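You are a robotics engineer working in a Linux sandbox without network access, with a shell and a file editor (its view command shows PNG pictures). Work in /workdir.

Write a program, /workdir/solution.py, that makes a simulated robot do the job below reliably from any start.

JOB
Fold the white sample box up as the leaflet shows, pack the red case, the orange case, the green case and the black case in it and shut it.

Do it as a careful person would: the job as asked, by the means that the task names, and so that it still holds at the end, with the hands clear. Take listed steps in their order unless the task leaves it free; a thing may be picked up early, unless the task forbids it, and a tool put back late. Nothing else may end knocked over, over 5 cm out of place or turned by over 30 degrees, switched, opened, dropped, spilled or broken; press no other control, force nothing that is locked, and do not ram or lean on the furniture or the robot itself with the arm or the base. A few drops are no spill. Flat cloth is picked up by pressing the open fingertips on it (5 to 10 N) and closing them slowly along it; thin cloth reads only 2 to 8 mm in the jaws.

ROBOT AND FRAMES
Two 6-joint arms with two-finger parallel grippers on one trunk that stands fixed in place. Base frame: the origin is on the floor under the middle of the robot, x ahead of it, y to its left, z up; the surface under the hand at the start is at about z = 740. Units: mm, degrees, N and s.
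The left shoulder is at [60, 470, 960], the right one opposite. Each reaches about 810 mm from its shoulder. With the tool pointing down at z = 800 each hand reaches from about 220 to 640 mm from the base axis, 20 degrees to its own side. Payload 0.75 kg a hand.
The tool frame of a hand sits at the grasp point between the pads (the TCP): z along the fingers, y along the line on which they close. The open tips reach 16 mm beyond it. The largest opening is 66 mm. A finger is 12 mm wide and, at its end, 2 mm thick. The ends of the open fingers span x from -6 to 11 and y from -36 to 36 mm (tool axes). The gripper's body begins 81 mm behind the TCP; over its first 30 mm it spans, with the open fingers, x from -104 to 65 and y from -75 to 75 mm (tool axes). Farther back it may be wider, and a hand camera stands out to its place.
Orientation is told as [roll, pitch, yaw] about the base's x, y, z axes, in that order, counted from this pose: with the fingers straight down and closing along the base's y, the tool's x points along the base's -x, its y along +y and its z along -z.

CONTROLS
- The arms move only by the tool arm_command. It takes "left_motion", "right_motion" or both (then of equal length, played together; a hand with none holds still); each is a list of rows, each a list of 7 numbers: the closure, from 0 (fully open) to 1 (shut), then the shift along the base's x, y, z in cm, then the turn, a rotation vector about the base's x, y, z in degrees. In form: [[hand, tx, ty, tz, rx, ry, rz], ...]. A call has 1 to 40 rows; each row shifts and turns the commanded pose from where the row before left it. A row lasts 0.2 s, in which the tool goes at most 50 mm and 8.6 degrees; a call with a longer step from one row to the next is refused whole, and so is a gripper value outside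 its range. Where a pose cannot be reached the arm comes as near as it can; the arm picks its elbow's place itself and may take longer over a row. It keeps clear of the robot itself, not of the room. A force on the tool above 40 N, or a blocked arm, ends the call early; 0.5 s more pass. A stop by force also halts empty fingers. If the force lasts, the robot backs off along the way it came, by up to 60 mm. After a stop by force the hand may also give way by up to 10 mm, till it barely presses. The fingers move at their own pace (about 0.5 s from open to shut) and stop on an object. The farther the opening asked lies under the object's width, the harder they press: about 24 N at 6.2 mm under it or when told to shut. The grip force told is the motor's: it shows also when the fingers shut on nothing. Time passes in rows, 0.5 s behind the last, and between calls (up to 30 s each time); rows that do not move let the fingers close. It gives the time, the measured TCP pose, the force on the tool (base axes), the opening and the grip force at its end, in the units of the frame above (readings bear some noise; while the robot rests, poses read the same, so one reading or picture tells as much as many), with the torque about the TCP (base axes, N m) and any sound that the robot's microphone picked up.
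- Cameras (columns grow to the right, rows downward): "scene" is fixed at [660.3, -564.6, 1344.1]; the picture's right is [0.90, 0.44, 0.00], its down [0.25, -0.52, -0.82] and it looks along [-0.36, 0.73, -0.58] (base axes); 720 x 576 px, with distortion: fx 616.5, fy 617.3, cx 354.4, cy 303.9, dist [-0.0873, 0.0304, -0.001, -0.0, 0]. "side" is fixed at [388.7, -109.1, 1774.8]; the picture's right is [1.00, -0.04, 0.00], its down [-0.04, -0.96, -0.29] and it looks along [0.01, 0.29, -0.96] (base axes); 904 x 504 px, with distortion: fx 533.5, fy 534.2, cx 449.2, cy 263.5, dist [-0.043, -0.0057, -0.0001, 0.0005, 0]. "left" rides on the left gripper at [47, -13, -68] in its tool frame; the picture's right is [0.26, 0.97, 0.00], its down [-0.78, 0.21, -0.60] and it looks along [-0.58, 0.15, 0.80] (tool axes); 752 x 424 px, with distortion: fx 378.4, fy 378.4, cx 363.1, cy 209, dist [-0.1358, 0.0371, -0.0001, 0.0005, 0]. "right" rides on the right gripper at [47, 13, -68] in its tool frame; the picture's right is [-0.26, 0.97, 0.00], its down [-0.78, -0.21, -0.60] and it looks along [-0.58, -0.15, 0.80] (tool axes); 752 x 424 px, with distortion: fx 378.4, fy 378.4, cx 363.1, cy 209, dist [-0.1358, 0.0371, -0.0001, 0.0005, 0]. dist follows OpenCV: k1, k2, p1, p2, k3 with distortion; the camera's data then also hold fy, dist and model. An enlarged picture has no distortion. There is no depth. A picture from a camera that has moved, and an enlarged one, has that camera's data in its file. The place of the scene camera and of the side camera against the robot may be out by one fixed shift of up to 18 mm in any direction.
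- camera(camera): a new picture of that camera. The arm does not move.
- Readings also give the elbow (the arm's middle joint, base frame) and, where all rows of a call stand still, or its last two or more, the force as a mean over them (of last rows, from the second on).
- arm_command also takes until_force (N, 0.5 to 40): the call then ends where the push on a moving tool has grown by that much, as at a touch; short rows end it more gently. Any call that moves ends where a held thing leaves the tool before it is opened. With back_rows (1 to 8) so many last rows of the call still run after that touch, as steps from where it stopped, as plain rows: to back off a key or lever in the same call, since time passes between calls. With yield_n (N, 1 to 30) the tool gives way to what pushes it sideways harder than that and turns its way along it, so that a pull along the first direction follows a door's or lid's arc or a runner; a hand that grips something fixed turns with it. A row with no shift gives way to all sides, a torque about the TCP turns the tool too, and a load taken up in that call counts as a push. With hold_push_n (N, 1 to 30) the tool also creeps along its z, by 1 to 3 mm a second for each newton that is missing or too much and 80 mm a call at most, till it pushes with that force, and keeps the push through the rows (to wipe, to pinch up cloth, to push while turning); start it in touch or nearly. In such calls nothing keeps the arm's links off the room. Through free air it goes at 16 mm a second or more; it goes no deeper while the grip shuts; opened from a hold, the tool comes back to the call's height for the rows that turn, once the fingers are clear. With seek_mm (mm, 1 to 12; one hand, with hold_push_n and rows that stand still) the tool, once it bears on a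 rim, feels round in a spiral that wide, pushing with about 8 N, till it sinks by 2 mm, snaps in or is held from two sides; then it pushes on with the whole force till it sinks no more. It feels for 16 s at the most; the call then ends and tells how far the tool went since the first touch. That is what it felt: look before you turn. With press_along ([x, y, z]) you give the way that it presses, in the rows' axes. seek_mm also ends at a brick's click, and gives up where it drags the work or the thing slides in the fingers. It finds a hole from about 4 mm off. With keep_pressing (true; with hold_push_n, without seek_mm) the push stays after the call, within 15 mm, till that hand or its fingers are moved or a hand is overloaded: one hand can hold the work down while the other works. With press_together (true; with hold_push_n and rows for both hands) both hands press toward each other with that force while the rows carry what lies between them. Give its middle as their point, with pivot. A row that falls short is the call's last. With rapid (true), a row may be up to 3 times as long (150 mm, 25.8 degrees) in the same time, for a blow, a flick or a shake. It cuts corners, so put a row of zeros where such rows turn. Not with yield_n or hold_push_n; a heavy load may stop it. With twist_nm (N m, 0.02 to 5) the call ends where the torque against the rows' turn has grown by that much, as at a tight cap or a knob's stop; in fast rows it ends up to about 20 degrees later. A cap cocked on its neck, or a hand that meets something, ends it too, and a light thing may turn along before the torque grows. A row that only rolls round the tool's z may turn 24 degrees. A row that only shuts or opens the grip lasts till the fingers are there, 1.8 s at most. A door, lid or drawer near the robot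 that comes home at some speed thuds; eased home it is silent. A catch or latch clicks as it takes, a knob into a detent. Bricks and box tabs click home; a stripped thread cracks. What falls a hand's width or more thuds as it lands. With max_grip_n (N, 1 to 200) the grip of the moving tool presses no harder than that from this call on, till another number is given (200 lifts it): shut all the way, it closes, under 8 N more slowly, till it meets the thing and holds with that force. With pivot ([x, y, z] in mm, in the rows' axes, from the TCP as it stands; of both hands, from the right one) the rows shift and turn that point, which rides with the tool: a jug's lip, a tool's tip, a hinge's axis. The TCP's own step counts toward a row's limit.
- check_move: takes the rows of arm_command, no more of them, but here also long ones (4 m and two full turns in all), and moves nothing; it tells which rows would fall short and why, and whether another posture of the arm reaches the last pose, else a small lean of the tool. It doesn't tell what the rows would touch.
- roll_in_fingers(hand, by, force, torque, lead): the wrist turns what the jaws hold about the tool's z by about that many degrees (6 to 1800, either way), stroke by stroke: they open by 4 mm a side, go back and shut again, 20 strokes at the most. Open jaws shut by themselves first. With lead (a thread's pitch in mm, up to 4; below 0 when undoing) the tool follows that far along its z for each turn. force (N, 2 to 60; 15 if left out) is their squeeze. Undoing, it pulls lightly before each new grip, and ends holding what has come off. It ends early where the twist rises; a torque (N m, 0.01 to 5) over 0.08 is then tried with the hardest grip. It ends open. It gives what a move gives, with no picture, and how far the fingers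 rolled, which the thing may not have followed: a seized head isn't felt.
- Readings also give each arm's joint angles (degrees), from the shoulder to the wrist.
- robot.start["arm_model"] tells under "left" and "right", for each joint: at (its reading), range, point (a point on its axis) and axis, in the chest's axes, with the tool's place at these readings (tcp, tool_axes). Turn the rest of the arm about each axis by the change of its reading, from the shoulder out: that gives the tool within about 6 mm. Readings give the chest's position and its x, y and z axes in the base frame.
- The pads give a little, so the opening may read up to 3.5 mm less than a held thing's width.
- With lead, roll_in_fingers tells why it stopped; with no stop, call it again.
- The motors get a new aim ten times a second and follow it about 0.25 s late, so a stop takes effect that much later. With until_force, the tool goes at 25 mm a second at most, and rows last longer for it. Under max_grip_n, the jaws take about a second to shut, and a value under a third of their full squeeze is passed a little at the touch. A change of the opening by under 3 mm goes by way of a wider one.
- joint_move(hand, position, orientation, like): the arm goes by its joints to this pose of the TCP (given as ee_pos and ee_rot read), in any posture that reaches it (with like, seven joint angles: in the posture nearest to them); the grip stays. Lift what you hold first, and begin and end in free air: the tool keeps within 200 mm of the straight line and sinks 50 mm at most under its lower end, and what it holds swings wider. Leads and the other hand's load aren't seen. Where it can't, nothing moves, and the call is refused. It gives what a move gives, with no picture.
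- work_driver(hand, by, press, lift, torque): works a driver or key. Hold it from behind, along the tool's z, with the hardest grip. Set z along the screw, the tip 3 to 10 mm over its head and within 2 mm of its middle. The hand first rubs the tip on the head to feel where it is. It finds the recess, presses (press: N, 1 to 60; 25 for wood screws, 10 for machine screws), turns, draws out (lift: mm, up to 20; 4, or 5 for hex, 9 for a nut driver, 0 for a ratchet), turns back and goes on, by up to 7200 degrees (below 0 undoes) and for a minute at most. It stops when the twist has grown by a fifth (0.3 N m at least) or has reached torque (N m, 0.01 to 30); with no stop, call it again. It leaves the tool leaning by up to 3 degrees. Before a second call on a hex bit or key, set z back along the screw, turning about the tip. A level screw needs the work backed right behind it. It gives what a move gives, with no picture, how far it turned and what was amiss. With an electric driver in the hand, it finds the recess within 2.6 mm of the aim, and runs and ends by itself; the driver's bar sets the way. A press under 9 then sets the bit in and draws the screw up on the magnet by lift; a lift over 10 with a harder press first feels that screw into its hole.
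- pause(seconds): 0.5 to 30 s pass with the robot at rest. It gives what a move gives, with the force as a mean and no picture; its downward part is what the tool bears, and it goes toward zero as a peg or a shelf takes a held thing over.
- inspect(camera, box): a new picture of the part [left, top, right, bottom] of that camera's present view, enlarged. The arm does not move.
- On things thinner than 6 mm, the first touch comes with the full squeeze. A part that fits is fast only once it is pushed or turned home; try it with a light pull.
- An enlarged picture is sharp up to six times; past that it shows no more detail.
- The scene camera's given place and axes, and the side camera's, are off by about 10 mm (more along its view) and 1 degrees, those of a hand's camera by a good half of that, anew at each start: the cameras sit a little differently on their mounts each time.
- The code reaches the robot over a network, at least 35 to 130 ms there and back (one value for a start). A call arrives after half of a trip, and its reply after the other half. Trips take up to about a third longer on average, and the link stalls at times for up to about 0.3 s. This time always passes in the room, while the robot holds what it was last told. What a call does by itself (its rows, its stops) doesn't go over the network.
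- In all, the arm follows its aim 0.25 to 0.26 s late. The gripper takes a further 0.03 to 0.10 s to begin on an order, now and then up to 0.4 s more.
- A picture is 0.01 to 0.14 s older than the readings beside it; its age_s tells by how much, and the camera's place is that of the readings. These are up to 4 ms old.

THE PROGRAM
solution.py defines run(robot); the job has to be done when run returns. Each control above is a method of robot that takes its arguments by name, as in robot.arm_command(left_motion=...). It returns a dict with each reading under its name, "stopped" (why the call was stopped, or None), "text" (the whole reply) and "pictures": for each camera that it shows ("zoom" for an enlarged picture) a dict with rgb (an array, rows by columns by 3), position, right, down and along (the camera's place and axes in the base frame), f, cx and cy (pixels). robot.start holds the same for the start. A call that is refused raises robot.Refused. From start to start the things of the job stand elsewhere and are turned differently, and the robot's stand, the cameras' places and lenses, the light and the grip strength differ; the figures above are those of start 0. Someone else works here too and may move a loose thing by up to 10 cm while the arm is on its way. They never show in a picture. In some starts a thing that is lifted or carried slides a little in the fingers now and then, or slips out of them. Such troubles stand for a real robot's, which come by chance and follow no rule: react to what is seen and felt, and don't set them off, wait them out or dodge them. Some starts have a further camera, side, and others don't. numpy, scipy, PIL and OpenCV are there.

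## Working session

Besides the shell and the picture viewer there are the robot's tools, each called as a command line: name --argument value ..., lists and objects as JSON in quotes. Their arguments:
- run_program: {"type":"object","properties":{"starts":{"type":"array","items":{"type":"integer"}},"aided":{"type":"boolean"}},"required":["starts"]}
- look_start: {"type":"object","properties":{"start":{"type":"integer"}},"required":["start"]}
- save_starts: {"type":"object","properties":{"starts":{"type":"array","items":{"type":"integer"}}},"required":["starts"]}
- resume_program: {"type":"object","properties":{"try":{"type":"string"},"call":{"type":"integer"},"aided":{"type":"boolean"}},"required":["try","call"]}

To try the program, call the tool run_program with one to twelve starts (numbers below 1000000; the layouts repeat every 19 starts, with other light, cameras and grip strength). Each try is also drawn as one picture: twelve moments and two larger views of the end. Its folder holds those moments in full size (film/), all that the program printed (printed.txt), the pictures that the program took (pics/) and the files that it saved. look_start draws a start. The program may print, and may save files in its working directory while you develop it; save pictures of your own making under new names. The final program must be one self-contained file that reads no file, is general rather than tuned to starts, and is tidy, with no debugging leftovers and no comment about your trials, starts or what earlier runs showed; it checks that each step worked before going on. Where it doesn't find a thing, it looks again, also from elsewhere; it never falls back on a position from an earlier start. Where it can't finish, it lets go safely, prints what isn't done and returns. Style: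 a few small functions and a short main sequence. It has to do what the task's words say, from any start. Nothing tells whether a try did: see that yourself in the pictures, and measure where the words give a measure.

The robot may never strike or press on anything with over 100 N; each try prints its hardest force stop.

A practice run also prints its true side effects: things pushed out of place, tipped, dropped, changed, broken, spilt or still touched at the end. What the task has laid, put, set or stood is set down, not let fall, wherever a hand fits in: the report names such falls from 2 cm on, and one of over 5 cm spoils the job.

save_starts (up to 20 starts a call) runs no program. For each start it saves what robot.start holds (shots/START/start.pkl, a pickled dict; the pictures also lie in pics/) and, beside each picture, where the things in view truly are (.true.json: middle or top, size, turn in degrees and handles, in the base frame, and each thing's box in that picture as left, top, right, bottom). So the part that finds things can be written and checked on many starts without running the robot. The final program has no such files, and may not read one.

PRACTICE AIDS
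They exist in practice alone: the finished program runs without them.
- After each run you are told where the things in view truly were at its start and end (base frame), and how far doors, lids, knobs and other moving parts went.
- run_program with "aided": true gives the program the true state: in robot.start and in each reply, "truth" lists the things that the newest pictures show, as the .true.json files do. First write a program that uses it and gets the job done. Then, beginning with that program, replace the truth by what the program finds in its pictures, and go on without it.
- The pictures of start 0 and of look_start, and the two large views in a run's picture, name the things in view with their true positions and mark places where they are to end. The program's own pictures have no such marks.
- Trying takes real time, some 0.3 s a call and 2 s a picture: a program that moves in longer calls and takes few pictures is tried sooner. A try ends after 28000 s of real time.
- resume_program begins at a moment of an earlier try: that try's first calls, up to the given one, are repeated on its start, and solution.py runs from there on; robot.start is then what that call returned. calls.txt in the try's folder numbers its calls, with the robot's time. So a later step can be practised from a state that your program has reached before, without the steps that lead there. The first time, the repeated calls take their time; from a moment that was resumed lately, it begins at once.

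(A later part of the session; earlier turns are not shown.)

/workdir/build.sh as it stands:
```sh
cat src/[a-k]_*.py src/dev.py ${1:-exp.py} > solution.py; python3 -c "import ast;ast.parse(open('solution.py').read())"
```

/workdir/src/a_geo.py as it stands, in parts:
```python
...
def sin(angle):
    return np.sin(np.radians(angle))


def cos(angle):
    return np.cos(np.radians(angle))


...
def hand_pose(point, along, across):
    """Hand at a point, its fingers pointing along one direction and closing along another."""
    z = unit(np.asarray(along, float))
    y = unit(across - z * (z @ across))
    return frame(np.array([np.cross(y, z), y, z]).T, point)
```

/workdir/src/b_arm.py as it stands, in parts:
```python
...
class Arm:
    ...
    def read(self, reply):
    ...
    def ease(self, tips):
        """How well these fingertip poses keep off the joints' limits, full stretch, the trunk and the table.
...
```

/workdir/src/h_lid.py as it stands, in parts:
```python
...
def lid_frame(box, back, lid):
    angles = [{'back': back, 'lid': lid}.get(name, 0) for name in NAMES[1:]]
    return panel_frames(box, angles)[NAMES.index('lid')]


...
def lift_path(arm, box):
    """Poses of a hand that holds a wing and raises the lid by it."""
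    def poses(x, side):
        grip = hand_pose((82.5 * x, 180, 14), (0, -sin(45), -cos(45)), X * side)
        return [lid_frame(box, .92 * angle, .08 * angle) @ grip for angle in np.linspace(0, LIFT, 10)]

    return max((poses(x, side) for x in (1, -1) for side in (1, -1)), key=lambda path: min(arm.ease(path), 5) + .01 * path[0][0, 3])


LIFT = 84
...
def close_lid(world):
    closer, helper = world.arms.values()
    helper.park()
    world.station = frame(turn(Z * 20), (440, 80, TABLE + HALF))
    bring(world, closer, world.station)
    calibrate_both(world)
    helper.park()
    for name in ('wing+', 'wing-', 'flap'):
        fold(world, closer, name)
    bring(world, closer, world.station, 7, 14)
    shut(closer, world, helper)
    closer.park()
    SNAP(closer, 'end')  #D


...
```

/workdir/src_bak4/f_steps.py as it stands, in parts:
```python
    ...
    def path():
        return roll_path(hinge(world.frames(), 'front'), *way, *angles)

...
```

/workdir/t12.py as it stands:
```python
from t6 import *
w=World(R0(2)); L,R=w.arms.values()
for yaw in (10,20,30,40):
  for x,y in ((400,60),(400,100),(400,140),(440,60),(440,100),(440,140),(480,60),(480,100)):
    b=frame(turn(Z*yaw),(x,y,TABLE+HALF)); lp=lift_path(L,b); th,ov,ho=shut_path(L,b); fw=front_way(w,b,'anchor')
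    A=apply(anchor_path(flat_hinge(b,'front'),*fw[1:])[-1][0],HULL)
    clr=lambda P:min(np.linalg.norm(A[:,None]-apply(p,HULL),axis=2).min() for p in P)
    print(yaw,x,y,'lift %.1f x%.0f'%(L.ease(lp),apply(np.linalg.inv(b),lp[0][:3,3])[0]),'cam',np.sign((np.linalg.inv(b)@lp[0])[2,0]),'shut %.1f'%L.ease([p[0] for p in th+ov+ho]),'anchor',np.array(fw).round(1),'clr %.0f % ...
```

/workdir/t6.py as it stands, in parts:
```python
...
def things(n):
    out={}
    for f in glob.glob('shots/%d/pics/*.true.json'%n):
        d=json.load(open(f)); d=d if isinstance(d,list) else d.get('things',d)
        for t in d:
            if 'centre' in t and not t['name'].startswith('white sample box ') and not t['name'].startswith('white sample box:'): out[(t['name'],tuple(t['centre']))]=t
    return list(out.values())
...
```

```bash
cd /workdir; python3 - <<'E'
s=open('src/h_lid.py').read()
s=s.replace('''    def poses(x, side):
        grip = hand_pose((82.5 * x, 180, 14), (0, -sin(45), -cos(45)), X * side)
        return [lid_frame(box, .92 * angle, .08 * angle) @ grip for angle in np.linspace(0, LIFT, 10)]

    return max((poses(x, side) for x in (1, -1) for side in (1, -1)), key=lambda path: min(arm.ease(path), 5) + .01 * path[0][0, 3])
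''','''    grip = hand_pose((82.5, 180, 14), (0, -sin(45), -cos(45)), X)
    return [lid_frame(box, .92 * angle, .08 * angle) @ grip for angle in np.linspace(0, LIFT, 10)]
''')
open('src/h_lid.py','w').write(s)
s=open('t12.py').read()
s=s.replace("(10,20,30,40)","(5,10,15,20)").replace("((400,60),(400,100),(400,140),(440,60),(440,100),(440,140),(480,60),(480,100))","((400,130),(400,160),(420,130),(420,160),(440,160),(440,190))")
s+='''
for n in range(19): print(n,[(t['name'][:5],int(t['centre'][0]),int(t['centre'][1])) for t in things(n) if t['name'] not in('case','white sample box') and ' ' not in t['name'][5:].replace(' dispenser','').strip()][:6])
'''
open('t12.py','w').write(s)
E
python3 t12.py
```

```text
5 400 130 lift 2.8 x82 cam -1.0 shut 4.8 anchor [-0.9  1.  35. ] clr 58 76 str [ 8. 20. 22.]
5 400 160 lift 5.2 x83 cam -1.0 shut 4.8 anchor [-0.9  1.  35. ] clr 58 76 str [ 6. 18. 24.]
5 420 130 lift -1.5 x83 cam -1.0 shut 4.8 anchor [ 3.3  1.  35. ] clr 58 76 str [ 8. 19. 20.]
5 420 160 lift 3.9 x82 cam -1.0 shut 4.8 anchor [ 2.1  1.  40. ] clr 63 80 str [ 6. 20. 22.]
5 440 160 lift 0.1 x83 cam -1.0 shut 4.8 anchor [ 0.2  1.  40. ] clr 63 80 str [ 6. 18. 20.]
5 440 190 lift 4.5 x83 cam -1.0 shut 4.8 anchor [-13.5   1.   35. ] clr 58 76 str [ 3. 18. 22.]
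10 400 130 lift 3.2 x82 cam -1.0 shut 4.8 anchor [-0. -1. 35.] clr 28 65 str [11. 19. 22.]
10 400 160 lift 5.2 x82 cam -1.0 shut 4.8 anchor [-0. -1. 35.] clr 28 65 str [ 9. 17. 22.]
10 420 130 lift -0.5 x82 cam -1.0 shut 4.8 anchor [ 4.  1. 35.] clr 58 76 str [11. 21. 21.]
10 420 160 lift 4.3 x83 cam -1.0 shut 4.8 anchor [ 4.  1. 35.] clr 58 76 str [ 9. 19. 23.]
10 440 160 lift 0.3 x82 cam -1.0 shut 4.8 anchor [ 3.8  1.  40. ] clr 63 80 str [ 8. 20. 21.]
10 440 190 lift 4.7 x83 cam -1.0 shut 4.8 anchor [-5.3  1.  45. ] clr 70 83 str [ 6. 19. 23.]
15 400 130 lift 3.9 x82 cam -1.0 shut 0.3 anchor [ 2. -1. 35.] clr 28 65 str [14. 18. 20.]
15 400 160 lift 5.2 x82 cam -1.0 shut 1.0 anchor [ 2. -1. 35.] clr 28 65 str [12. 16. 19.]
15 420 130 lift 0.1 x82 cam -1.0 shut 4.3 anchor [ 4.  1. 35.] clr 58 76 str [14. 20. 21.]
15 420 160 lift 4.8 x83 cam -1.0 shut 4.8 anchor [ 4.  1. 35.] clr 58 76 str [12. 18. 22.]
15 440 160 lift 0.8 x83 cam -1.0 shut 4.8 anchor [ 4.  1. 35.] clr 58 76 str [11. 20. 21.]
15 440 190 lift 5.1 x83 cam -1.0 shut 4.8 anchor [-0.7  1.  45. ] clr 70 83 str [ 9. 18. 23.]
20 400 130 lift 4.7 x82 cam -1.0 shut -5.0 anchor [ 3.3  1.  35. ] clr 58 78 str [17. 18. 19.]
20 400 160 lift 5.2 x83 cam -1.0 shut -5.0 anchor [ 3.3  1.  35. ] clr 58 78 str [15. 16. 17.]
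20 420 130 lift 0.8 x82 cam -1.0 shut -3.4 anchor [ 4.  1. 35.] clr 58 76 str [17. 20. 21.]
20 420 160 lift 5.2 x82 cam -1.0 shut -3.4 anchor [ 4.  1. 35.] clr 58 76 str [15. 18. 20.]
20 440 160 lift 1.4 x83 cam -1.0 shut 2.6 anchor [ 4.  1. 35.] clr 58 76 str [14. 20. 22.]
20 440 190 lift 5.2 x83 cam -1.0 shut 3.3 anchor [ 2.4  1.  45. ] clr 70 83 str [12. 18. 21.]
0 [('box l', 552, 486)]
1 []
2 [('box l', 441, 577)]
3 []
4 []
5 []
6 []
7 []
8 []
9 [('box l', 498, 576)]
10 [('box l', 622, 428)]
11 []
12 [('box l', 527, 552)]
13 []
14 []
15 []
16 []
17 []
18 []
```

```bash
cd /workdir; sed -i 's/world.station = frame(turn(Z \* 20), (440, 80, TABLE + HALF))/world.station = frame(turn(Z * 12), (415, 160, TABLE + HALF))/' src/h_lid.py; python3 - <<'E'
from t6 import *
for n in range(19): print(n,[(t['name'][:12],int(t['centre'][0]),int(t['centre'][1])) for t in things(n) if t['name'] not in('case',) and not t['name'].startswith('box')][:7])
E
sh build.sh; (G='ERR|FAIL|END|MODE|ear' python3 mock.py 2 & G='ERR|FAIL|END|MODE' python3 mock.py 17 & wait)
```

```text
0 [('white sample', 357, 299)]
1 [('white sample', 389, 82)]
2 [('white sample', 395, 187)]
3 [('white sample', 343, 183)]
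4 [('white sample', 361, 115)]
5 [('white sample', 326, 283)]
6 [('white sample', 390, 14)]
7 [('white sample', 393, 132)]
8 [('white sample', 315, 221)]
9 [('white sample', 348, 253)]
10 [('white sample', 362, 224)]
11 [('white sample', 317, 136)]
12 [('white sample', 378, 245)]
13 [('white sample', 433, 68)]
14 [('white sample', 424, 57)]
15 [('white sample', 459, 81)]
16 [('white sample', 431, 242)]
17 [('white sample', 448, 89)]
18 [('white sample', 404, 214)]
[100 224s] ear front ear+ (np.float64(-3.0), 126)
[107 240s] ear front ear+ (55, 149)
[115 260s] ear front ear+ (55, 149)
[123 278s] ear front ear+ (55, 149)
[131 297s] ear front ear+ (55, 149)
[139 316s] ear back ear+ (np.float64(-3.0), 126)
[146 333s] ear back ear+ (55, 155)
[154 353s] ear back ear+ (55, 155)
[162 371s] ear back ear+ (55, 155)
[170 390s] ear back ear+ (55, 155)
[178 409s] ear back ear- (np.float64(-3.0), 126)
[185 426s] ear back ear- (55, 155)
[193 446s] ear back ear- (55, 155)
[201 465s] ear back ear- (55, 155)
[209 484s] ear back ear- (55, 155)
[217 502s] ear front ear- (np.float64(-3.0), 126)
[224 520s] ear front ear- (55, 149)
[232 539s] ear front ear- (55, 149)
[240 558s] ear front ear- (55, 149)
[248 576s] ear front ear- (55, 149)
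[295 652s] MODE raise
[301 661s] CHEAT ['side+', 'back ear+', 'front ear+', 'rim', 'side-'] T(395 187 741 y58 t0) 
[583 1152s] END
[292 644s] MODE raise
[595 1173s] END
```

run_program --starts '[2,7,13,23,29,33,68,75,51,42]' --aided true

```text
start 2: the program ran to its end; ended at 504 s after 248 calls; force stops 1, the hardest at 40 N; side effects: sample box is still touched; picture: runs/069_start2/film.png
truly, at the start (base frame, mm): white sample box middle [395.0, 187.0, 741.0], turned 58.0 degrees; case middle [609.0, 96.0, 748.0], turned -73.0 degrees; white sample box inside top [394.0, 188.0, 743.0], turned 58.0 degrees; case middle [322.0, 13.0, 748.0], turned -127.0 degrees; case middle [440.0, -96.0, 748.0], turned -160.0 degrees; case middle [579.0, -37.0, 748.0], turned 42.0 degrees; white sample box right side middle [452.0, 279.0, 741.0], turned to 0.0 degrees (shut 90.0, open 0.0); white sample box right back ear middle [375.0, 326.0, 741.0], turned to 0.0 degrees (shut 90.0, open 0.0); white sample box back wall middle [318.0, 234.0, 741.0], turned to -0.0 degrees (shut 90.0, open 0.0); white sample box right front ear middle [531.0, 231.0, 741.0], turned to -0.0 degrees (shut 90.0, open 0.0); white sample box right lid wing middle [294.0, 364.0, 741.0], turned to 0.0 degrees (shut 90.0, open 0.0); white sample box front wall middle [473.0, 140.0, 741.0], turned to -0.0 degrees (shut 90.0, open 0.0); white sample box lid middle [245.0, 279.0, 741.0], turned to 0.0 degrees (shut 90.0, open 0.0); white sample box wall top middle [494.0, 127.0, 741.0], turned to -0.0 degrees (shut 90.0, open 0.0); box leaflet middle [441.0, 577.0, 873.0], turned -51.0 degrees; white sample box left side middle [339.0, 95.0, 741.0], turned to 0.0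 degrees (shut 90.0, open 0.0)
truly, at the end (base frame, mm): white sample box middle [383.0, 163.0, 741.0], turned 45.0 degrees; case middle [609.0, 96.0, 748.0], turned -73.0 degrees; white sample box inside top [382.0, 164.0, 743.0], turned 45.0 degrees; case middle [322.0, 13.0, 748.0], turned -127.0 degrees; case middle [440.0, -96.0, 748.0], turned -160.0 degrees; case middle [579.0, -37.0, 748.0], turned 42.0 degrees; white sample box right front ear middle [477.0, 159.0, 768.0], turned to 82.7 degrees (shut 90.0, open 0.0); white sample box right side middle [447.0, 227.0, 763.0], turned to 79.2 degrees (shut 90.0, open 0.0); white sample box front wall middle [442.0, 103.0, 758.0], turned to 48.2 degrees (shut 90.0, open 0.0); white sample box inner wall middle [455.0, 90.0, 801.0], turned to 1.5 degrees (shut 90.0, open 0.0); white sample box wall top middle [452.0, 93.0, 777.0], turned to 31.9 degrees (shut 90.0, open 0.0); white sample box right back ear middle [383.0, 257.0, 767.0], turned to 86.8 degrees (shut 90.0, open 0.0); white sample box left front ear middle [384.0, 68.0, 769.0], turned to 84.5 degrees (shut 90.0, open 0.0); white sample box back wall middle [319.0, 227.0, 742.0], turned to 0.1 degrees (shut 90.0, open 0.0); white sample box left side middle [318.0, 98.0, 762.0], turned to 75.1 degrees (shut 90.0, open 0.0); white sample box left back ear middle [287.0, 162.0, 768.0], turned to 85.3 degrees (shut 90.0, open 0.0)
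truly, parts that move: white sample box right side turns from 90 (shut) to 0 (open) degrees: 0 at the start, 0 to 134.4 on the way, 79.2 at the end; white sample box right back ear turns from 90 (shut) to 0 (open) degrees: 0 at the start, -1.2 to 150.3 on the way, 86.8 at the end; white sample box back wall turns from 90 (shut) to 0 (open) degrees: -0 at the start, -0.5 to 0.5 on the way, 0.1 at the end; white sample box right front ear turns from 90 (shut) to 0 (open) degrees: -0 at the start, -1.1 to 143.1 on the way, 82.7 at the end; white sample box right lid wing turns from 90 (shut) to 0 (open) degrees: 0 at the start, 0 to 0.1 on the way, 0.1 at the end; white sample box front wall turns from 90 (shut) to 0 (open) degrees: -0 at the start, -0.2 to 86 on the way, 48.2 at the end; white sample box lid turns from 90 (shut) to 0 (open) degrees: 0 at the start, -0.4 to 0.1 on the way, -0 at the end; white sample box wall top turns from 90 (shut) to 0 (open) degrees: -0 at the start, -0 to 63.7 on the way, 31.9 at the end

start 7: the program ran to its end; ended at 751 s after 449 calls; force stops 2, the hardest at 40 N; side effects: none; picture: runs/069_start7/film.png
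truly, at the start (base frame, mm): white sample box middle [393.0, 132.0, 741.0], turned 61.0 degrees; case middle [600.0, -35.0, 748.0], turned -82.0 degrees; white sample box inside top [392.0, 133.0, 743.0], turned 61.0 degrees; case middle [602.0, 83.0, 748.0], turned -38.0 degrees; case middle [519.0, -146.0, 748.0], turned 112.0 degrees; case middle [469.0, -74.0, 748.0], turned 43.0 degrees; white sample box back wall middle [314.0, 177.0, 741.0], turned to -0.0 degrees (shut 90.0, open 0.0); white sample box right back ear middle [368.0, 270.0, 741.0], turned to 0.0 degrees (shut 90.0, open 0.0); white sample box right side middle [446.0, 226.0, 741.0], turned to 0.0 degrees (shut 90.0, open 0.0); white sample box left front ear middle [421.0, -7.0, 741.0], turned to -0.0 degrees (shut 90.0, open 0.0); white sample box lid middle [240.0, 219.0, 741.0], turned to 0.0 degrees (shut 90.0, open 0.0); white sample box right lid wing middle [286.0, 305.0, 741.0], turned to 0.0 degrees (shut 90.0, open 0.0); white sample box front wall middle [473.0, 88.0, 741.0], turned to -0.0 degrees (shut 90.0, open 0.0); white sample box left back ear middle [262.0, 82.0, 741.0], turned to 0.0 degrees (shut 90.0, open 0.0); white sample box left side middle [340.0, 38.0, 741.0], turned to 0.0 degrees (shut 90.0, open 0.0); white sample box right front ear middle [527.0, 181.0, 741.0], turned to -0.0 degrees (shut 90.0, open 0.0)
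truly, at the end (base frame, mm): white sample box middle [366.0, 129.0, 741.0], turned 42.0 degrees; case middle [600.0, -35.0, 748.0], turned -82.0 degrees; white sample box inside top [365.0, 130.0, 743.0], turned 42.0 degrees; case middle [602.0, 83.0, 748.0], turned -38.0 degrees; case middle [519.0, -146.0, 748.0], turned 112.0 degrees; case middle [469.0, -74.0, 748.0], turned 43.0 degrees; white sample box left back ear middle [272.0, 135.0, 766.0], turned to 85.5 degrees (shut 90.0, open 0.0); white sample box right back ear middle [366.0, 228.0, 765.0], turned to 69.3 degrees (shut 90.0, open 0.0); white sample box inner wall middle [416.0, 72.0, 790.0], turned to 68.9 degrees (shut 90.0, open 0.0); white sample box left side middle [299.0, 69.0, 763.0], turned to 80.8 degrees (shut 90.0, open 0.0); white sample box back wall middle [306.0, 197.0, 742.0], turned to 0.0 degrees (shut 90.0, open 0.0); white sample box right side middle [433.0, 187.0, 763.0], turned to 84.7 degrees (shut 90.0, open 0.0); white sample box left front ear middle [364.0, 36.0, 767.0], turned to 85.0 degrees (shut 90.0, open 0.0); white sample box wall top middle [430.0, 57.0, 779.0], turned to 37.8 degrees (shut 90.0, open 0.0); white sample box front wall middle [421.0, 67.0, 759.0], turned to 52.2 degrees (shut 90.0, open 0.0); white sample box right front ear middle [458.0, 118.0, 765.0], turned to 83.1 degrees (shut 90.0, open 0.0)
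truly, parts that move: white sample box back wall turns from 90 (shut) to 0 (open) degrees: -0 at the start, -0.1 to 1.7 on the way, 0 at the end; white sample box right back ear turns from 90 (shut) to 0 (open) degrees: 0 at the start, -21.9 to 150 on the way, 69.3 at the end; white sample box right side turns from 90 (shut) to 0 (open) degrees: 0 at the start, 0 to 143.7 on the way, 84.7 at the end; white sample box left front ear turns from 90 (shut) to 0 (open) degrees: -0 at the start, -6.7 to 146.7 on the way, 85 at the end; white sample box lid turns from 90 (shut) to 0 (open) degrees: 0 at the start, -0.4 to 0 on the way, -0 at the end; white sample box right lid wing turns from 90 (shut) to 0 (open) degrees: 0 at the start, 0 to 0.2 on the way, 0.2 at the end; white sample box front wall turns from 90 (shut) to 0 (open) degrees: -0 at the start, -0.6 to 91.5 on the way, 52.2 at the end; white sample box left back ear turns from 90 (shut) to 0 (open) degrees: 0 at the start, -6.7 to 150.2 on the way, 85.5 at the end

start 13: the program ran to its end; ended at 777 s after 447 calls; force stops 1, the hardest at 40 N; side effects: sample box is still touched; sample box roll is still touched; sample box inner is still touched; picture: runs/069_start13/film.png
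truly, at the start (base frame, mm): white sample box middle [433.0, 68.0, 741.0], turned -3.0 degrees; case middle [297.0, -229.0, 748.0], turned 19.0 degrees; white sample box inside top [433.0, 69.0, 743.0], turned -3.0 degrees; case middle [434.0, -370.0, 748.0], turned 130.0 degrees; case middle [514.0, -237.0, 748.0], turned 159.0 degrees; case middle [422.0, -259.0, 748.0], turned -27.0 degrees; white sample box left side middle [325.0, 73.0, 741.0], turned to 0.0 degrees (shut 90.0, open 0.0); white sample box left front ear middle [321.0, -20.0, 741.0], turned to -0.0 degrees (shut 90.0, open 0.0); white sample box left back ear middle [330.0, 163.0, 741.0], turned to 0.0 degrees (shut 90.0, open 0.0); white sample box front wall middle [429.0, -23.0, 741.0], turned to -0.0 degrees (shut 90.0, open 0.0); white sample box wall top middle [428.0, -48.0, 741.0], turned to -0.0 degrees (shut 90.0, open 0.0); white sample box inner wall middle [426.0, -72.0, 741.0], turned to 0.0 degrees (shut 90.0, open 0.0); white sample box back wall middle [438.0, 158.0, 741.0], turned to -0.0 degrees (shut 90.0, open 0.0); white sample box left lid wing middle [344.0, 251.0, 741.0], turned to 0.0 degrees (shut 90.0, open 0.0); white sample box lid middle [442.0, 244.0, 741.0], turned to -0.0 degrees (shut 90.0, open 0.0); white sample box right side middle [541.0, 63.0, 741.0], turned to 0.0 degrees (shut 90.0, open 0.0)
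truly, at the end (base frame, mm): white sample box middle [364.0, 251.0, 741.0], turned 6.0 degrees; case middle [297.0, -229.0, 748.0], turned 19.0 degrees; white sample box inside top [364.0, 253.0, 743.0], turned 6.0 degrees; case middle [434.0, -370.0, 748.0], turned 130.0 degrees; case middle [514.0, -237.0, 748.0], turned 159.0 degrees; case middle [422.0, -259.0, 748.0], turned -27.0 degrees; white sample box right front ear middle [437.0, 194.0, 770.0], turned to 95.2 degrees (shut 90.0, open 0.0); white sample box front wall middle [371.0, 182.0, 763.0], turned to 89.2 degrees (shut 90.0, open 0.0); white sample box wall top middle [370.0, 183.0, 788.0], turned to 31.5 degrees (shut 90.0, open 0.0); white sample box inner wall middle [369.0, 196.0, 808.0], turned to 1.4 degrees (shut 90.0, open 0.0); white sample box right side middle [456.0, 260.0, 762.0], turned to 73.0 degrees (shut 90.0, open 0.0); white sample box left front ear middle [305.0, 181.0, 769.0], turned to 93.5 degrees (shut 90.0, open 0.0); white sample box right back ear middle [427.0, 330.0, 769.0], turned to 73.3 degrees (shut 90.0, open 0.0); white sample box left side middle [273.0, 242.0, 763.0], turned to 76.9 degrees (shut 90.0, open 0.0); white sample box back wall middle [355.0, 341.0, 742.0], turned to 0.0 degrees (shut 90.0, open 0.0); white sample box left back ear middle [290.0, 312.0, 768.0], turned to 84.9 degrees (shut 90.0, open 0.0)
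truly, parts that move: white sample box left side turns from 90 (shut) to 0 (open) degrees: 0 at the start, 0 to 142.2 on the way, 76.9 at the end; white sample box left front ear turns from 90 (shut) to 0 (open) degrees: -0 at the start, -14.4 to 147.8 on the way, 93.5 at the end; white sample box left back ear turns from 90 (shut) to 0 (open) degrees: 0 at the start, -14.4 to 148 on the way, 84.9 at the end; white sample box front wall turns from 90 (shut) to 0 (open) degrees: -0 at the start, -0.1 to 91.3 on the way, 89.2 at the end; white sample box wall top turns from 90 (shut) to 0 (open) degrees: -0 at the start, -0.1 to 64.5 on the way, 31.5 at the end; white sample box inner wall turns from 90 (shut) to 0 (open) degrees: 0 at the start, -8.6 to 14.7 on the way, 1.4 at the end; white sample box back wall turns from 90 (shut) to 0 (open) degrees: -0 at the start, -0.7 to 0.4 on the way, 0 at the end; white sample box left lid wing turns from 90 (shut) to 0 (open) degrees: 0 at the start, 0 to 0.6 on the way, 0.6 at the end

start 23: the program ran to its end; ended at 719 s after 444 calls; force stops 3, the hardest at 40 N; side effects: none; picture: runs/069_start23/film.png
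truly, at the start (base frame, mm): white sample box middle [361.0, 115.0, 741.0], turned 35.0 degrees; case middle [580.0, -141.0, 748.0], turned 160.0 degrees; white sample box inside top [360.0, 117.0, 743.0], turned 35.0 degrees; case middle [544.0, -23.0, 748.0], turned 53.0 degrees; case middle [506.0, -97.0, 748.0], turned 97.0 degrees; case middle [625.0, 75.0, 748.0], turned 104.0 degrees; white sample box left front ear middle [325.0, -22.0, 741.0], turned to -0.0 degrees (shut 90.0, open 0.0); white sample box inner wall middle [441.0, 0.0, 741.0], turned to 0.0 degrees (shut 90.0, open 0.0); white sample box wall top middle [427.0, 20.0, 741.0], turned to -0.0 degrees (shut 90.0, open 0.0); white sample box back wall middle [309.0, 190.0, 741.0], turned to -0.0 degrees (shut 90.0, open 0.0); white sample box front wall middle [413.0, 41.0, 741.0], turned to -0.0 degrees (shut 90.0, open 0.0); white sample box lid middle [261.0, 260.0, 741.0], turned to 0.0 degrees (shut 90.0, open 0.0); white sample box left back ear middle [221.0, 128.0, 741.0], turned to 0.0 degrees (shut 90.0, open 0.0); white sample box right back ear middle [398.0, 251.0, 741.0], turned to 0.0 degrees (shut 90.0, open 0.0); white sample box left side middle [272.0, 54.0, 741.0], turned to 0.0 degrees (shut 90.0, open 0.0); white sample box left lid wing middle [178.0, 207.0, 741.0], turned to 0.0 degrees (shut 90.0, open 0.0)
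truly, at the end (base frame, mm): white sample box middle [412.0, 146.0, 741.0], turned 23.0 degrees; case middle [580.0, -141.0, 748.0], turned 160.0 degrees; white sample box inside top [411.0, 147.0, 743.0], turned 23.0 degrees; case middle [544.0, -23.0, 748.0], turned 53.0 degrees; case middle [506.0, -97.0, 748.0], turned 97.0 degrees; case middle [625.0, 75.0, 748.0], turned 104.0 degrees; white sample box left back ear middle [325.0, 182.0, 766.0], turned to 85.8 degrees (shut 90.0, open 0.0); white sample box left side middle [330.0, 110.0, 763.0], turned to 82.7 degrees (shut 90.0, open 0.0); white sample box inner wall middle [440.0, 80.0, 789.0], turned to 65.6 degrees (shut 90.0, open 0.0); white sample box left front ear middle [382.0, 58.0, 766.0], turned to 84.3 degrees (shut 90.0, open 0.0); white sample box back wall middle [376.0, 229.0, 741.0], turned to 0.0 degrees (shut 90.0, open 0.0); white sample box right back ear middle [441.0, 239.0, 764.0], turned to 70.7 degrees (shut 90.0, open 0.0); white sample box wall top middle [449.0, 60.0, 780.0], turned to 44.5 degrees (shut 90.0, open 0.0); white sample box front wall middle [444.0, 71.0, 759.0], turned to 55.3 degrees (shut 90.0, open 0.0); white sample box right side middle [492.0, 180.0, 763.0], turned to 87.9 degrees (shut 90.0, open 0.0); white sample box right front ear middle [494.0, 108.0, 764.0], turned to 85.9 degrees (shut 90.0, open 0.0)
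truly, parts that move: white sample box left front ear turns from 90 (shut) to 0 (open) degrees: -0 at the start, -9.3 to 145.5 on the way, 84.3 at the end; white sample box inner wall turns from 90 (shut) to 0 (open) degrees: 0 at the start, -8.3 to 115.1 on the way, 65.6 at the end; white sample box wall top turns from 90 (shut) to 0 (open) degrees: -0 at the start, -0.4 to 84.3 on the way, 44.5 at the end; white sample box back wall turns from 90 (shut) to 0 (open) degrees: -0 at the start, -0.5 to 2.9 on the way, 0 at the end; white sample box front wall turns from 90 (shut) to 0 (open) degrees: -0 at the start, -0.2 to 95.8 on the way, 55.3 at the end; white sample box lid turns from 90 (shut) to 0 (open) degrees: 0 at the start, -0.4 to 0.2 on the way, 0.2 at the end; white sample box left back ear turns from 90 (shut) to 0 (open) degrees: 0 at the start, -9.3 to 150.1 on the way, 85.8 at the end; white sample box right back ear turns from 90 (shut) to 0 (open) degrees: 0 at the start, -31.8 to 152.9 on the way, 70.7 at the end

start 29: the program ran to its end; ended at 707 s after 379 calls; force stops 5, the hardest at 44 N; side effects: none; picture: runs/069_start29/film.png
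truly, at the start (base frame, mm): white sample box middle [362.0, 224.0, 741.0], turned 41.0 degrees; case middle [480.0, -24.0, 748.0], turned -53.0 degrees; white sample box inside top [361.0, 225.0, 743.0], turned 41.0 degrees; case middle [525.0, -98.0, 748.0], turned -70.0 degrees; case middle [630.0, -169.0, 748.0], turned 17.0 degrees; case middle [606.0, 70.0, 748.0], turned 88.0 degrees; white sample box left side middle [281.0, 153.0, 741.0], turned to 0.0 degrees (shut 90.0, open 0.0); white sample box left front ear middle [341.0, 83.0, 741.0], turned to -0.0 degrees (shut 90.0, open 0.0); white sample box front wall middle [422.0, 155.0, 741.0], turned to -0.0 degrees (shut 90.0, open 0.0); white sample box left back ear middle [222.0, 222.0, 741.0], turned to 0.0 degrees (shut 90.0, open 0.0); white sample box wall top middle [438.0, 137.0, 741.0], turned to -0.0 degrees (shut 90.0, open 0.0); white sample box back wall middle [303.0, 293.0, 741.0], turned to -0.0 degrees (shut 90.0, open 0.0); white sample box inner wall middle [454.0, 118.0, 741.0], turned to 0.0 degrees (shut 90.0, open 0.0); white sample box right side middle [444.0, 295.0, 741.0], turned to 0.0 degrees (shut 90.0, open 0.0); white sample box left lid wing middle [171.0, 295.0, 741.0], turned to 0.0 degrees (shut 90.0, open 0.0); white sample box right front ear middle [505.0, 225.0, 741.0], turned to -0.0 degrees (shut 90.0, open 0.0)
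truly, at the end (base frame, mm): white sample box middle [384.0, 182.0, 742.0], turned 35.0 degrees; case middle [480.0, -24.0, 748.0], turned -53.0 degrees; white sample box inside top [383.0, 183.0, 743.0], turned 35.0 degrees; case middle [525.0, -98.0, 748.0], turned -70.0 degrees; case middle [630.0, -169.0, 748.0], turned 17.0 degrees; case middle [606.0, 70.0, 748.0], turned 88.0 degrees; white sample box right side middle [456.0, 232.0, 763.0], turned to 85.9 degrees (shut 90.0, open 0.0); white sample box right back ear middle [396.0, 276.0, 765.0], turned to 79.1 degrees (shut 90.0, open 0.0); white sample box right front ear middle [473.0, 161.0, 765.0], turned to 84.3 degrees (shut 90.0, open 0.0); white sample box inner wall middle [440.0, 102.0, 804.0], turned to 1.4 degrees (shut 90.0, open 0.0); white sample box wall top middle [439.0, 104.0, 780.0], turned to 29.0 degrees (shut 90.0, open 0.0); white sample box front wall middle [431.0, 115.0, 759.0], turned to 53.6 degrees (shut 90.0, open 0.0); white sample box back wall middle [332.0, 256.0, 742.0], turned to -0.1 degrees (shut 90.0, open 0.0); white sample box left back ear middle [288.0, 197.0, 769.0], turned to 85.4 degrees (shut 90.0, open 0.0); white sample box left front ear middle [369.0, 87.0, 770.0], turned to 83.5 degrees (shut 90.0, open 0.0); white sample box left side middle [308.0, 128.0, 762.0], turned to 72.8 degrees (shut 90.0, open 0.0)
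truly, parts that move: white sample box left side turns from 90 (shut) to 0 (open) degrees: 0 at the start, 0 to 139 on the way, 72.8 at the end; white sample box left front ear turns from 90 (shut) to 0 (open) degrees: -0 at the start, -9.7 to 144.7 on the way, 83.5 at the end; white sample box front wall turns from 90 (shut) to 0 (open) degrees: -0 at the start, -0.2 to 96.1 on the way, 53.6 at the end; white sample box left back ear turns from 90 (shut) to 0 (open) degrees: 0 at the start, -9.7 to 149.3 on the way, 85.4 at the end; white sample box wall top turns from 90 (shut) to 0 (open) degrees: -0 at the start, -0 to 58.5 on the way, 29 at the end; white sample box back wall turns from 90 (shut) to 0 (open) degrees: -0 at the start, -0.3 to 3.6 on the way, -0.1 at the end; white sample box inner wall turns from 90 (shut) to 0 (open) degrees: 0 at the start, -7.5 to 16 on the way, 1.4 at the end; white sample box right side turns from 90 (shut) to 0 (open) degrees: 0 at the start, 0 to 145 on the way, 85.9 at the end

start 33: the program ran to its end; ended at 357 s after 174 calls; force stops 1, the hardest at 40 N; side effects: none; picture: runs/069_start33/film.png
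truly, at the start (base frame, mm): white sample box middle [424.0, 57.0, 741.0], turned -22.0 degrees; case middle [312.0, -294.0, 748.0], turned 151.0 degrees; white sample box inside top [425.0, 59.0, 743.0], turned -22.0 degrees; case middle [517.0, -259.0, 748.0], turned -178.0 degrees; case middle [389.0, -299.0, 748.0], turned -1.0 degrees; case middle [302.0, -213.0, 748.0], turned 146.0 degrees; white sample box left front ear middle [289.0, 12.0, 741.0], turned to -0.0 degrees (shut 90.0, open 0.0); white sample box left side middle [324.0, 98.0, 741.0], turned to 0.0 degrees (shut 90.0, open 0.0); white sample box front wall middle [390.0, -27.0, 741.0], turned to -0.0 degrees (shut 90.0, open 0.0); white sample box wall top middle [380.0, -50.0, 741.0], turned to -0.0 degrees (shut 90.0, open 0.0); white sample box inner wall middle [371.0, -73.0, 741.0], turned to 0.0 degrees (shut 90.0, open 0.0); white sample box left back ear middle [359.0, 181.0, 741.0], turned to 0.0 degrees (shut 90.0, open 0.0); white sample box back wall middle [459.0, 141.0, 741.0], turned to -0.0 degrees (shut 90.0, open 0.0); white sample box right front ear middle [489.0, -70.0, 741.0], turned to -0.0 degrees (shut 90.0, open 0.0); white sample box right side middle [524.0, 16.0, 741.0], turned to 0.0 degrees (shut 90.0, open 0.0); white sample box left lid wing middle [401.0, 260.0, 741.0], turned to 0.0 degrees (shut 90.0, open 0.0)
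truly, at the end (base frame, mm): white sample box middle [374.0, 234.0, 742.0], turned -22.0 degrees; case middle [312.0, -294.0, 748.0], turned 151.0 degrees; white sample box inside top [375.0, 235.0, 743.0], turned -22.0 degrees; case middle [517.0, -259.0, 748.0], turned -178.0 degrees; case middle [389.0, -299.0, 748.0], turned -1.0 degrees; case middle [302.0, -213.0, 748.0], turned 146.0 degrees; white sample box right back ear middle [466.0, 278.0, 766.0], turned to 65.5 degrees (shut 90.0, open 0.0); white sample box right side middle [458.0, 200.0, 763.0], turned to 81.1 degrees (shut 90.0, open 0.0); white sample box back wall middle [409.0, 318.0, 742.0], turned to -0.0 degrees (shut 90.0, open 0.0); white sample box right front ear middle [407.0, 146.0, 767.0], turned to 82.7 degrees (shut 90.0, open 0.0); white sample box lid middle [441.0, 397.0, 742.0], turned to 0.0 degrees (shut 90.0, open 0.0); white sample box right lid wing middle [533.0, 363.0, 742.0], turned to 0.2 degrees (shut 90.0, open 0.0); white sample box left back ear middle [322.0, 352.0, 762.0], turned to -11.7 degrees (shut 90.0, open 0.0); white sample box left side middle [292.0, 267.0, 763.0], turned to 84.8 degrees (shut 90.0, open 0.0); white sample box front wall middle [340.0, 150.0, 742.0], turned to 0.4 degrees (shut 90.0, open 0.0); white sample box left lid wing middle [351.0, 437.0, 742.0], turned to 0.1 degrees (shut 90.0, open 0.0)
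truly, parts that move: white sample box left front ear turns from 90 (shut) to 0 (open) degrees: -0 at the start, -26 to 0.5 on the way, -11.7 at the end; white sample box left side turns from 90 (shut) to 0 (open) degrees: 0 at the start, 0 to 145.3 on the way, 84.8 at the end; white sample box front wall turns from 90 (shut) to 0 (open) degrees: -0 at the start, -0 to 0.5 on the way, 0.4 at the end; white sample box wall top turns from 90 (shut) to 0 (open) degrees: -0 at the start, -0.1 to 0.3 on the way, 0.3 at the end; white sample box inner wall turns from 90 (shut) to 0 (open) degrees: 0 at the start, 0 to 0.5 on the way, 0.5 at the end; white sample box left back ear turns from 90 (shut) to 0 (open) degrees: 0 at the start, -26 to 0.5 on the way, -11.7 at the end; white sample box back wall turns from 90 (shut) to 0 (open) degrees: -0 at the start, -0 to 0.2 on the way, -0 at the end; white sample box right front ear turns from 90 (shut) to 0 (open) degrees: -0 at the start, -27.8 to 143.6 on the way, 82.7 at the end

start 68: the program ran to its end; ended at 556 s after 276 calls; force stops 1, the hardest at 42 N; side effects: sample box right back ear is still touched; picture: runs/069_start68/film.png
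truly, at the start (base frame, mm): white sample box middle [317.0, 136.0, 741.0], turned 26.0 degrees; case middle [564.0, -50.0, 748.0], turned 21.0 degrees; white sample box inside top [317.0, 137.0, 743.0], turned 26.0 degrees; case middle [557.0, -186.0, 748.0], turned 93.0 degrees; case middle [450.0, -39.0, 748.0], turned -154.0 degrees; case middle [503.0, -129.0, 748.0], turned 141.0 degrees; white sample box front wall middle [357.0, 54.0, 741.0], turned to -0.0 degrees (shut 90.0, open 0.0); white sample box back wall middle [278.0, 217.0, 741.0], turned to -0.0 degrees (shut 90.0, open 0.0); white sample box right side middle [415.0, 183.0, 741.0], turned to 0.0 degrees (shut 90.0, open 0.0); white sample box wall top middle [368.0, 32.0, 741.0], turned to -0.0 degrees (shut 90.0, open 0.0); white sample box left side middle [220.0, 88.0, 741.0], turned to 0.0 degrees (shut 90.0, open 0.0); white sample box left front ear middle [261.0, 5.0, 741.0], turned to -0.0 degrees (shut 90.0, open 0.0); white sample box inner wall middle [379.0, 10.0, 741.0], turned to 0.0 degrees (shut 90.0, open 0.0); white sample box right front ear middle [455.0, 100.0, 741.0], turned to -0.0 degrees (shut 90.0, open 0.0); white sample box right back ear middle [375.0, 264.0, 741.0], turned to 0.0 degrees (shut 90.0, open 0.0); white sample box left back ear middle [181.0, 169.0, 741.0], turned to 0.0 degrees (shut 90.0, open 0.0)
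truly, at the end (base frame, mm): white sample box middle [388.0, 191.0, 741.0], turned 33.0 degrees; case middle [564.0, -50.0, 748.0], turned 21.0 degrees; white sample box inside top [388.0, 192.0, 743.0], turned 33.0 degrees; case middle [557.0, -186.0, 748.0], turned 93.0 degrees; case middle [450.0, -39.0, 748.0], turned -154.0 degrees; case middle [503.0, -129.0, 748.0], turned 141.0 degrees; white sample box right back ear middle [405.0, 281.0, 763.0], turned to 86.5 degrees (shut 90.0, open 0.0); white sample box back wall middle [340.0, 267.0, 742.0], turned to 0.2 degrees (shut 90.0, open 0.0); white sample box inner wall middle [440.0, 110.0, 803.0], turned to 1.1 degrees (shut 90.0, open 0.0); white sample box right side middle [461.0, 237.0, 763.0], turned to 90.1 degrees (shut 90.0, open 0.0); white sample box left back ear middle [297.0, 212.0, 766.0], turned to 86.2 degrees (shut 90.0, open 0.0); white sample box wall top middle [440.0, 110.0, 779.0], turned to 36.5 degrees (shut 90.0, open 0.0); white sample box left front ear middle [372.0, 99.0, 767.0], turned to 84.8 degrees (shut 90.0, open 0.0); white sample box front wall middle [433.0, 121.0, 759.0], turned to 51.9 degrees (shut 90.0, open 0.0); white sample box left side middle [313.0, 142.0, 763.0], turned to 81.4 degrees (shut 90.0, open 0.0); white sample box right front ear middle [475.0, 166.0, 763.0], turned to 87.2 degrees (shut 90.0, open 0.0)
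truly, parts that move: white sample box front wall turns from 90 (shut) to 0 (open) degrees: -0 at the start, -0.2 to 90.8 on the way, 51.9 at the end; white sample box back wall turns from 90 (shut) to 0 (open) degrees: -0 at the start, -0.4 to 0.7 on the way, 0.2 at the end; white sample box right side turns from 90 (shut) to 0 (open) degrees: 0 at the start, 0 to 138.7 on the way, 90.1 at the end; white sample box wall top turns from 90 (shut) to 0 (open) degrees: -0 at the start, -0 to 67 on the way, 36.5 at the end; white sample box left side turns from 90 (shut) to 0 (open) degrees: 0 at the start, 0 to 138.1 on the way, 81.4 at the end; white sample box left front ear turns from 90 (shut) to 0 (open) degrees: -0 at the start, -7.7 to 146.2 on the way, 84.8 at the end; white sample box inner wall turns from 90 (shut) to 0 (open) degrees: 0 at the start, -8 to 16.2 on the way, 1.1 at the end; white sample box right front ear turns from 90 (shut) to 0 (open) degrees: -0 at the start, -9.1 to 143.8 on the way, 87.2 at the end

start 75: the program ran to its end; ended at 551 s after 267 calls; force stops 2, the hardest at 42 N; side effects: sample box inner is still touched; sample box right back ear is still touched; picture: runs/069_start75/film.png
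truly, at the start (base frame, mm): white sample box middle [404.0, 214.0, 741.0], turned 31.0 degrees; case middle [617.0, 96.0, 748.0], turned -80.0 degrees; white sample box inside top [403.0, 216.0, 743.0], turned 31.0 degrees; case middle [542.0, -77.0, 748.0], turned 34.0 degrees; case middle [657.0, -128.0, 748.0], turned 2.0 degrees; case middle [413.0, -58.0, 748.0], turned -4.0 degrees; white sample box back wall middle [356.0, 292.0, 741.0], turned to -0.0 degrees (shut 90.0, open 0.0); white sample box left side middle [311.0, 158.0, 741.0], turned to 0.0 degrees (shut 90.0, open 0.0); white sample box left back ear middle [265.0, 235.0, 741.0], turned to 0.0 degrees (shut 90.0, open 0.0); white sample box front wall middle [451.0, 137.0, 741.0], turned to -0.0 degrees (shut 90.0, open 0.0); white sample box left front ear middle [360.0, 79.0, 741.0], turned to -0.0 degrees (shut 90.0, open 0.0); white sample box right side middle [496.0, 271.0, 741.0], turned to 0.0 degrees (shut 90.0, open 0.0); white sample box wall top middle [464.0, 116.0, 741.0], turned to -0.0 degrees (shut 90.0, open 0.0); white sample box lid middle [311.0, 365.0, 741.0], turned to -0.0 degrees (shut 90.0, open 0.0); white sample box right back ear middle [449.0, 348.0, 741.0], turned to 0.0 degrees (shut 90.0, open 0.0); white sample box left lid wing middle [226.0, 316.0, 741.0], turned to 0.0 degrees (shut 90.0, open 0.0)
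truly, at the end (base frame, mm): white sample box middle [383.0, 184.0, 741.0], turned 32.0 degrees; case middle [617.0, 96.0, 748.0], turned -80.0 degrees; white sample box inside top [382.0, 185.0, 743.0], turned 32.0 degrees; case middle [542.0, -77.0, 748.0], turned 34.0 degrees; case middle [657.0, -128.0, 748.0], turned 2.0 degrees; case middle [413.0, -58.0, 748.0], turned -4.0 degrees; white sample box right back ear middle [400.0, 271.0, 762.0], turned to 92.3 degrees (shut 90.0, open 0.0); white sample box inner wall middle [428.0, 111.0, 806.0], turned to 1.2 degrees (shut 90.0, open 0.0); white sample box back wall middle [334.0, 261.0, 742.0], turned to 0.3 degrees (shut 90.0, open 0.0); white sample box right side middle [455.0, 230.0, 763.0], turned to 92.1 degrees (shut 90.0, open 0.0); white sample box wall top middle [431.0, 108.0, 782.0], turned to 38.7 degrees (shut 90.0, open 0.0); white sample box left front ear middle [366.0, 93.0, 766.0], turned to 85.1 degrees (shut 90.0, open 0.0); white sample box left back ear middle [291.0, 206.0, 766.0], turned to 85.0 degrees (shut 90.0, open 0.0); white sample box front wall middle [425.0, 116.0, 760.0], turned to 60.3 degrees (shut 90.0, open 0.0); white sample box right front ear middle [467.0, 160.0, 762.0], turned to 90.0 degrees (shut 90.0, open 0.0); white sample box left side middle [307.0, 136.0, 763.0], turned to 82.6 degrees (shut 90.0, open 0.0)
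truly, parts that move: white sample box back wall turns from 90 (shut) to 0 (open) degrees: -0 at the start, -0.1 to 0.5 on the way, 0.3 at the end; white sample box left side turns from 90 (shut) to 0 (open) degrees: 0 at the start, 0 to 143.7 on the way, 82.6 at the end; white sample box left back ear turns from 90 (shut) to 0 (open) degrees: 0 at the start, -13.1 to 148.6 on the way, 85 at the end; white sample box front wall turns from 90 (shut) to 0 (open) degrees: -0 at the start, -0.3 to 90.6 on the way, 60.3 at the end; white sample box left front ear turns from 90 (shut) to 0 (open) degrees: -0 at the start, -13 to 146.8 on the way, 85.1 at the end; white sample box right side turns from 90 (shut) to 0 (open) degrees: 0 at the start, 0 to 143.8 on the way, 92.1 at the end; white sample box wall top turns from 90 (shut) to 0 (open) degrees: -0 at the start, -0 to 69.6 on the way, 38.7 at the end; white sample box lid turns from 90 (shut) to 0 (open) degrees: -0 at the start, -0.5 to 0.1 on the way, -0 at the end

start 51: the program ran to its end; ended at 352 s after 172 calls; force stops 2, the hardest at 40 N; side effects: none; picture: runs/069_start51/film.png
truly, at the start (base frame, mm): white sample box middle [433.0, 68.0, 741.0], turned -3.0 degrees; case middle [297.0, -229.0, 748.0], turned 19.0 degrees; white sample box inside top [433.0, 70.0, 743.0], turned -3.0 degrees; case middle [434.0, -369.0, 748.0], turned 130.0 degrees; case middle [514.0, -236.0, 748.0], turned 159.0 degrees; case middle [422.0, -259.0, 748.0], turned -27.0 degrees; white sample box left front ear middle [321.0, -20.0, 741.0], turned to -0.0 degrees (shut 90.0, open 0.0); white sample box left side middle [325.0, 73.0, 741.0], turned to 0.0 degrees (shut 90.0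, open 0.0); white sample box front wall middle [429.0, -23.0, 741.0], turned to -0.0 degrees (shut 90.0, open 0.0); white sample box wall top middle [428.0, -48.0, 741.0], turned to -0.0 degrees (shut 90.0, open 0.0); white sample box left back ear middle [330.0, 163.0, 741.0], turned to 0.0 degrees (shut 90.0, open 0.0); white sample box inner wall middle [427.0, -72.0, 741.0], turned to 0.0 degrees (shut 90.0, open 0.0); white sample box back wall middle [438.0, 159.0, 741.0], turned to -0.0 degrees (shut 90.0, open 0.0); white sample box left lid wing middle [344.0, 251.0, 741.0], turned to 0.0 degrees (shut 90.0, open 0.0); white sample box right front ear middle [537.0, -30.0, 741.0], turned to -0.0 degrees (shut 90.0, open 0.0); white sample box right side middle [541.0, 63.0, 741.0], turned to 0.0 degrees (shut 90.0, open 0.0)
truly, at the end (base frame, mm): white sample box middle [366.0, 243.0, 742.0], turned -15.0 degrees; case middle [297.0, -229.0, 748.0], turned 19.0 degrees; white sample box inside top [367.0, 245.0, 743.0], turned -15.0 degrees; case middle [434.0, -369.0, 748.0], turned 130.0 degrees; case middle [514.0, -236.0, 748.0], turned 159.0 degrees; case middle [422.0, -259.0, 748.0], turned -27.0 degrees; white sample box right back ear middle [453.0, 298.0, 767.0], turned to 65.1 degrees (shut 90.0, open 0.0); white sample box right side middle [454.0, 219.0, 763.0], turned to 77.6 degrees (shut 90.0, open 0.0); white sample box back wall middle [390.0, 331.0, 742.0], turned to 0.0 degrees (shut 90.0, open 0.0); white sample box lid middle [412.0, 413.0, 742.0], turned to -0.0 degrees (shut 90.0, open 0.0); white sample box right lid wing middle [508.0, 390.0, 742.0], turned to 0.3 degrees (shut 90.0, open 0.0); white sample box right front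 ear middle [411.0, 160.0, 768.0], turned to 84.3 degrees (shut 90.0, open 0.0); white sample box left back ear middle [300.0, 354.0, 762.0], turned to -9.7 degrees (shut 90.0, open 0.0); white sample box left side middle [281.0, 266.0, 763.0], turned to 84.1 degrees (shut 90.0, open 0.0); white sample box front wall middle [342.0, 155.0, 742.0], turned to 0.6 degrees (shut 90.0, open 0.0); white sample box left lid wing middle [318.0, 441.0, 742.0], turned to 0.1 degrees (shut 90.0, open 0.0)
truly, parts that move: white sample box left front ear turns from 90 (shut) to 0 (open) degrees: -0 at the start, -22.9 to 0.3 on the way, -9.7 at the end; white sample box left side turns from 90 (shut) to 0 (open) degrees: 0 at the start, 0 to 144.1 on the way, 84.1 at the end; white sample box front wall turns from 90 (shut) to 0 (open) degrees: -0 at the start, -0 to 0.8 on the way, 0.6 at the end; white sample box wall top turns from 90 (shut) to 0 (open) degrees: -0 at the start, -0.3 to -0 on the way, -0.3 at the end; white sample box left back ear turns from 90 (shut) to 0 (open) degrees: 0 at the start, -22.9 to 0.7 on the way, -9.7 at the end; white sample box inner wall turns from 90 (shut) to 0 (open) degrees: 0 at the start, 0 to 0.6 on the way, 0.5 at the end; white sample box back wall turns from 90 (shut) to 0 (open) degrees: -0 at the start, -0 to 0.2 on the way, 0 at the end; white sample box left lid wing turns from 90 (shut) to 0 (open) degrees: 0 at the start, 0 to 0.1 on the way, 0.1 at the end

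start 42: the program ran to its end; ended at 1091 s after 570 calls; force stops 4, the hardest at 40 N; side effects: none; picture: runs/069_start42/film.png
truly, at the start (base frame, mm): white sample box middle [361.0, 115.0, 741.0], turned 35.0 degrees; case middle [580.0, -141.0, 748.0], turned 160.0 degrees; white sample box inside top [360.0, 117.0, 743.0], turned 35.0 degrees; case middle [544.0, -23.0, 748.0], turned 53.0 degrees; case middle [506.0, -97.0, 748.0], turned 97.0 degrees; case middle [625.0, 75.0, 748.0], turned 104.0 degrees; white sample box right side middle [450.0, 177.0, 741.0], turned to 0.0 degrees (shut 90.0, open 0.0); white sample box back wall middle [309.0, 190.0, 741.0], turned to -0.0 degrees (shut 90.0, open 0.0); white sample box right back ear middle [398.0, 251.0, 741.0], turned to 0.0 degrees (shut 90.0, open 0.0); white sample box front wall middle [413.0, 41.0, 741.0], turned to -0.0 degrees (shut 90.0, open 0.0); white sample box right front ear middle [503.0, 101.0, 741.0], turned to -0.0 degrees (shut 90.0, open 0.0); white sample box wall top middle [427.0, 20.0, 741.0], turned to -0.0 degrees (shut 90.0, open 0.0); white sample box left side middle [272.0, 54.0, 741.0], turned to 0.0 degrees (shut 90.0, open 0.0); white sample box inner wall middle [441.0, 0.0, 741.0], turned to 0.0 degrees (shut 90.0, open 0.0); white sample box left front ear middle [325.0, -22.0, 741.0], turned to -0.0 degrees (shut 90.0, open 0.0); white sample box left back ear middle [221.0, 128.0, 741.0], turned to 0.0 degrees (shut 90.0, open 0.0)
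truly, at the end (base frame, mm): white sample box middle [401.0, 30.0, 741.0], turned 5.0 degrees; case middle [369.0, 7.0, 751.0], turned -174.0 degrees; white sample box inside top [400.0, 32.0, 743.0], turned 5.0 degrees; case middle [438.0, 16.0, 751.0], turned 6.0 degrees; case middle [363.0, 59.0, 751.0], turned -176.0 degrees; case middle [431.0, 66.0, 751.0], turned 95.0 degrees; white sample box lid flap middle [384.0, 206.0, 872.0], turned to 94.0 degrees (shut 90.0, open 0.0); white sample box lid middle [387.0, 177.0, 814.0], turned to 13.7 degrees (shut 90.0, open 0.0); white sample box left lid wing middle [302.0, 159.0, 826.0], turned to 77.9 degrees (shut 90.0, open 0.0); box leaflet middle [612.0, 426.0, 873.0], turned -45.0 degrees; white sample box right lid wing middle [469.0, 174.0, 826.0], turned to 88.6 degrees (shut 90.0, open 0.0); white sample box back wall middle [392.0, 116.0, 754.0], turned to 34.4 degrees (shut 90.0, open 0.0); white sample box left back ear middle [328.0, 90.0, 767.0], turned to 87.8 degrees (shut 90.0, open 0.0); white sample box inner wall middle [414.0, -110.0, 742.0], turned to 0.4 degrees (shut 90.0, open 0.0); white sample box right back ear middle [458.0, 102.0, 765.0], turned to 87.8 degrees (shut 90.0, open 0.0); white sample box wall top middle [412.0, -85.0, 742.0], turned to 0.0 degrees (shut 90.0, open 0.0)
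truly, parts that move: white sample box right side turns from 90 (shut) to 0 (open) degrees: 0 at the start, 0 to 145.1 on the way, 84.9 at the end; white sample box back wall turns from 90 (shut) to 0 (open) degrees: -0 at the start, -0.5 to 66.9 on the way, 34.4 at the end; white sample box right back ear turns from 90 (shut) to 0 (open) degrees: 0 at the start, -25.9 to 152.6 on the way, 87.8 at the end; white sample box front wall turns from 90 (shut) to 0 (open) degrees: -0 at the start, -0 to 1.2 on the way, 0.2 at the end; white sample box right front ear turns from 90 (shut) to 0 (open) degrees: -0 at the start, -25.9 to 143.1 on the way, 81.3 at the end; white sample box wall top turns from 90 (shut) to 0 (open) degrees: -0 at the start, -0 to 0.2 on the way, 0 at the end; white sample box left side turns from 90 (shut) to 0 (open) degrees: 0 at the start, 0 to 137.9 on the way, 78.8 at the end; white sample box inner wall turns from 90 (shut) to 0 (open) degrees: 0 at the start, 0 to 1.3 on the way, 0.4 at the end
```

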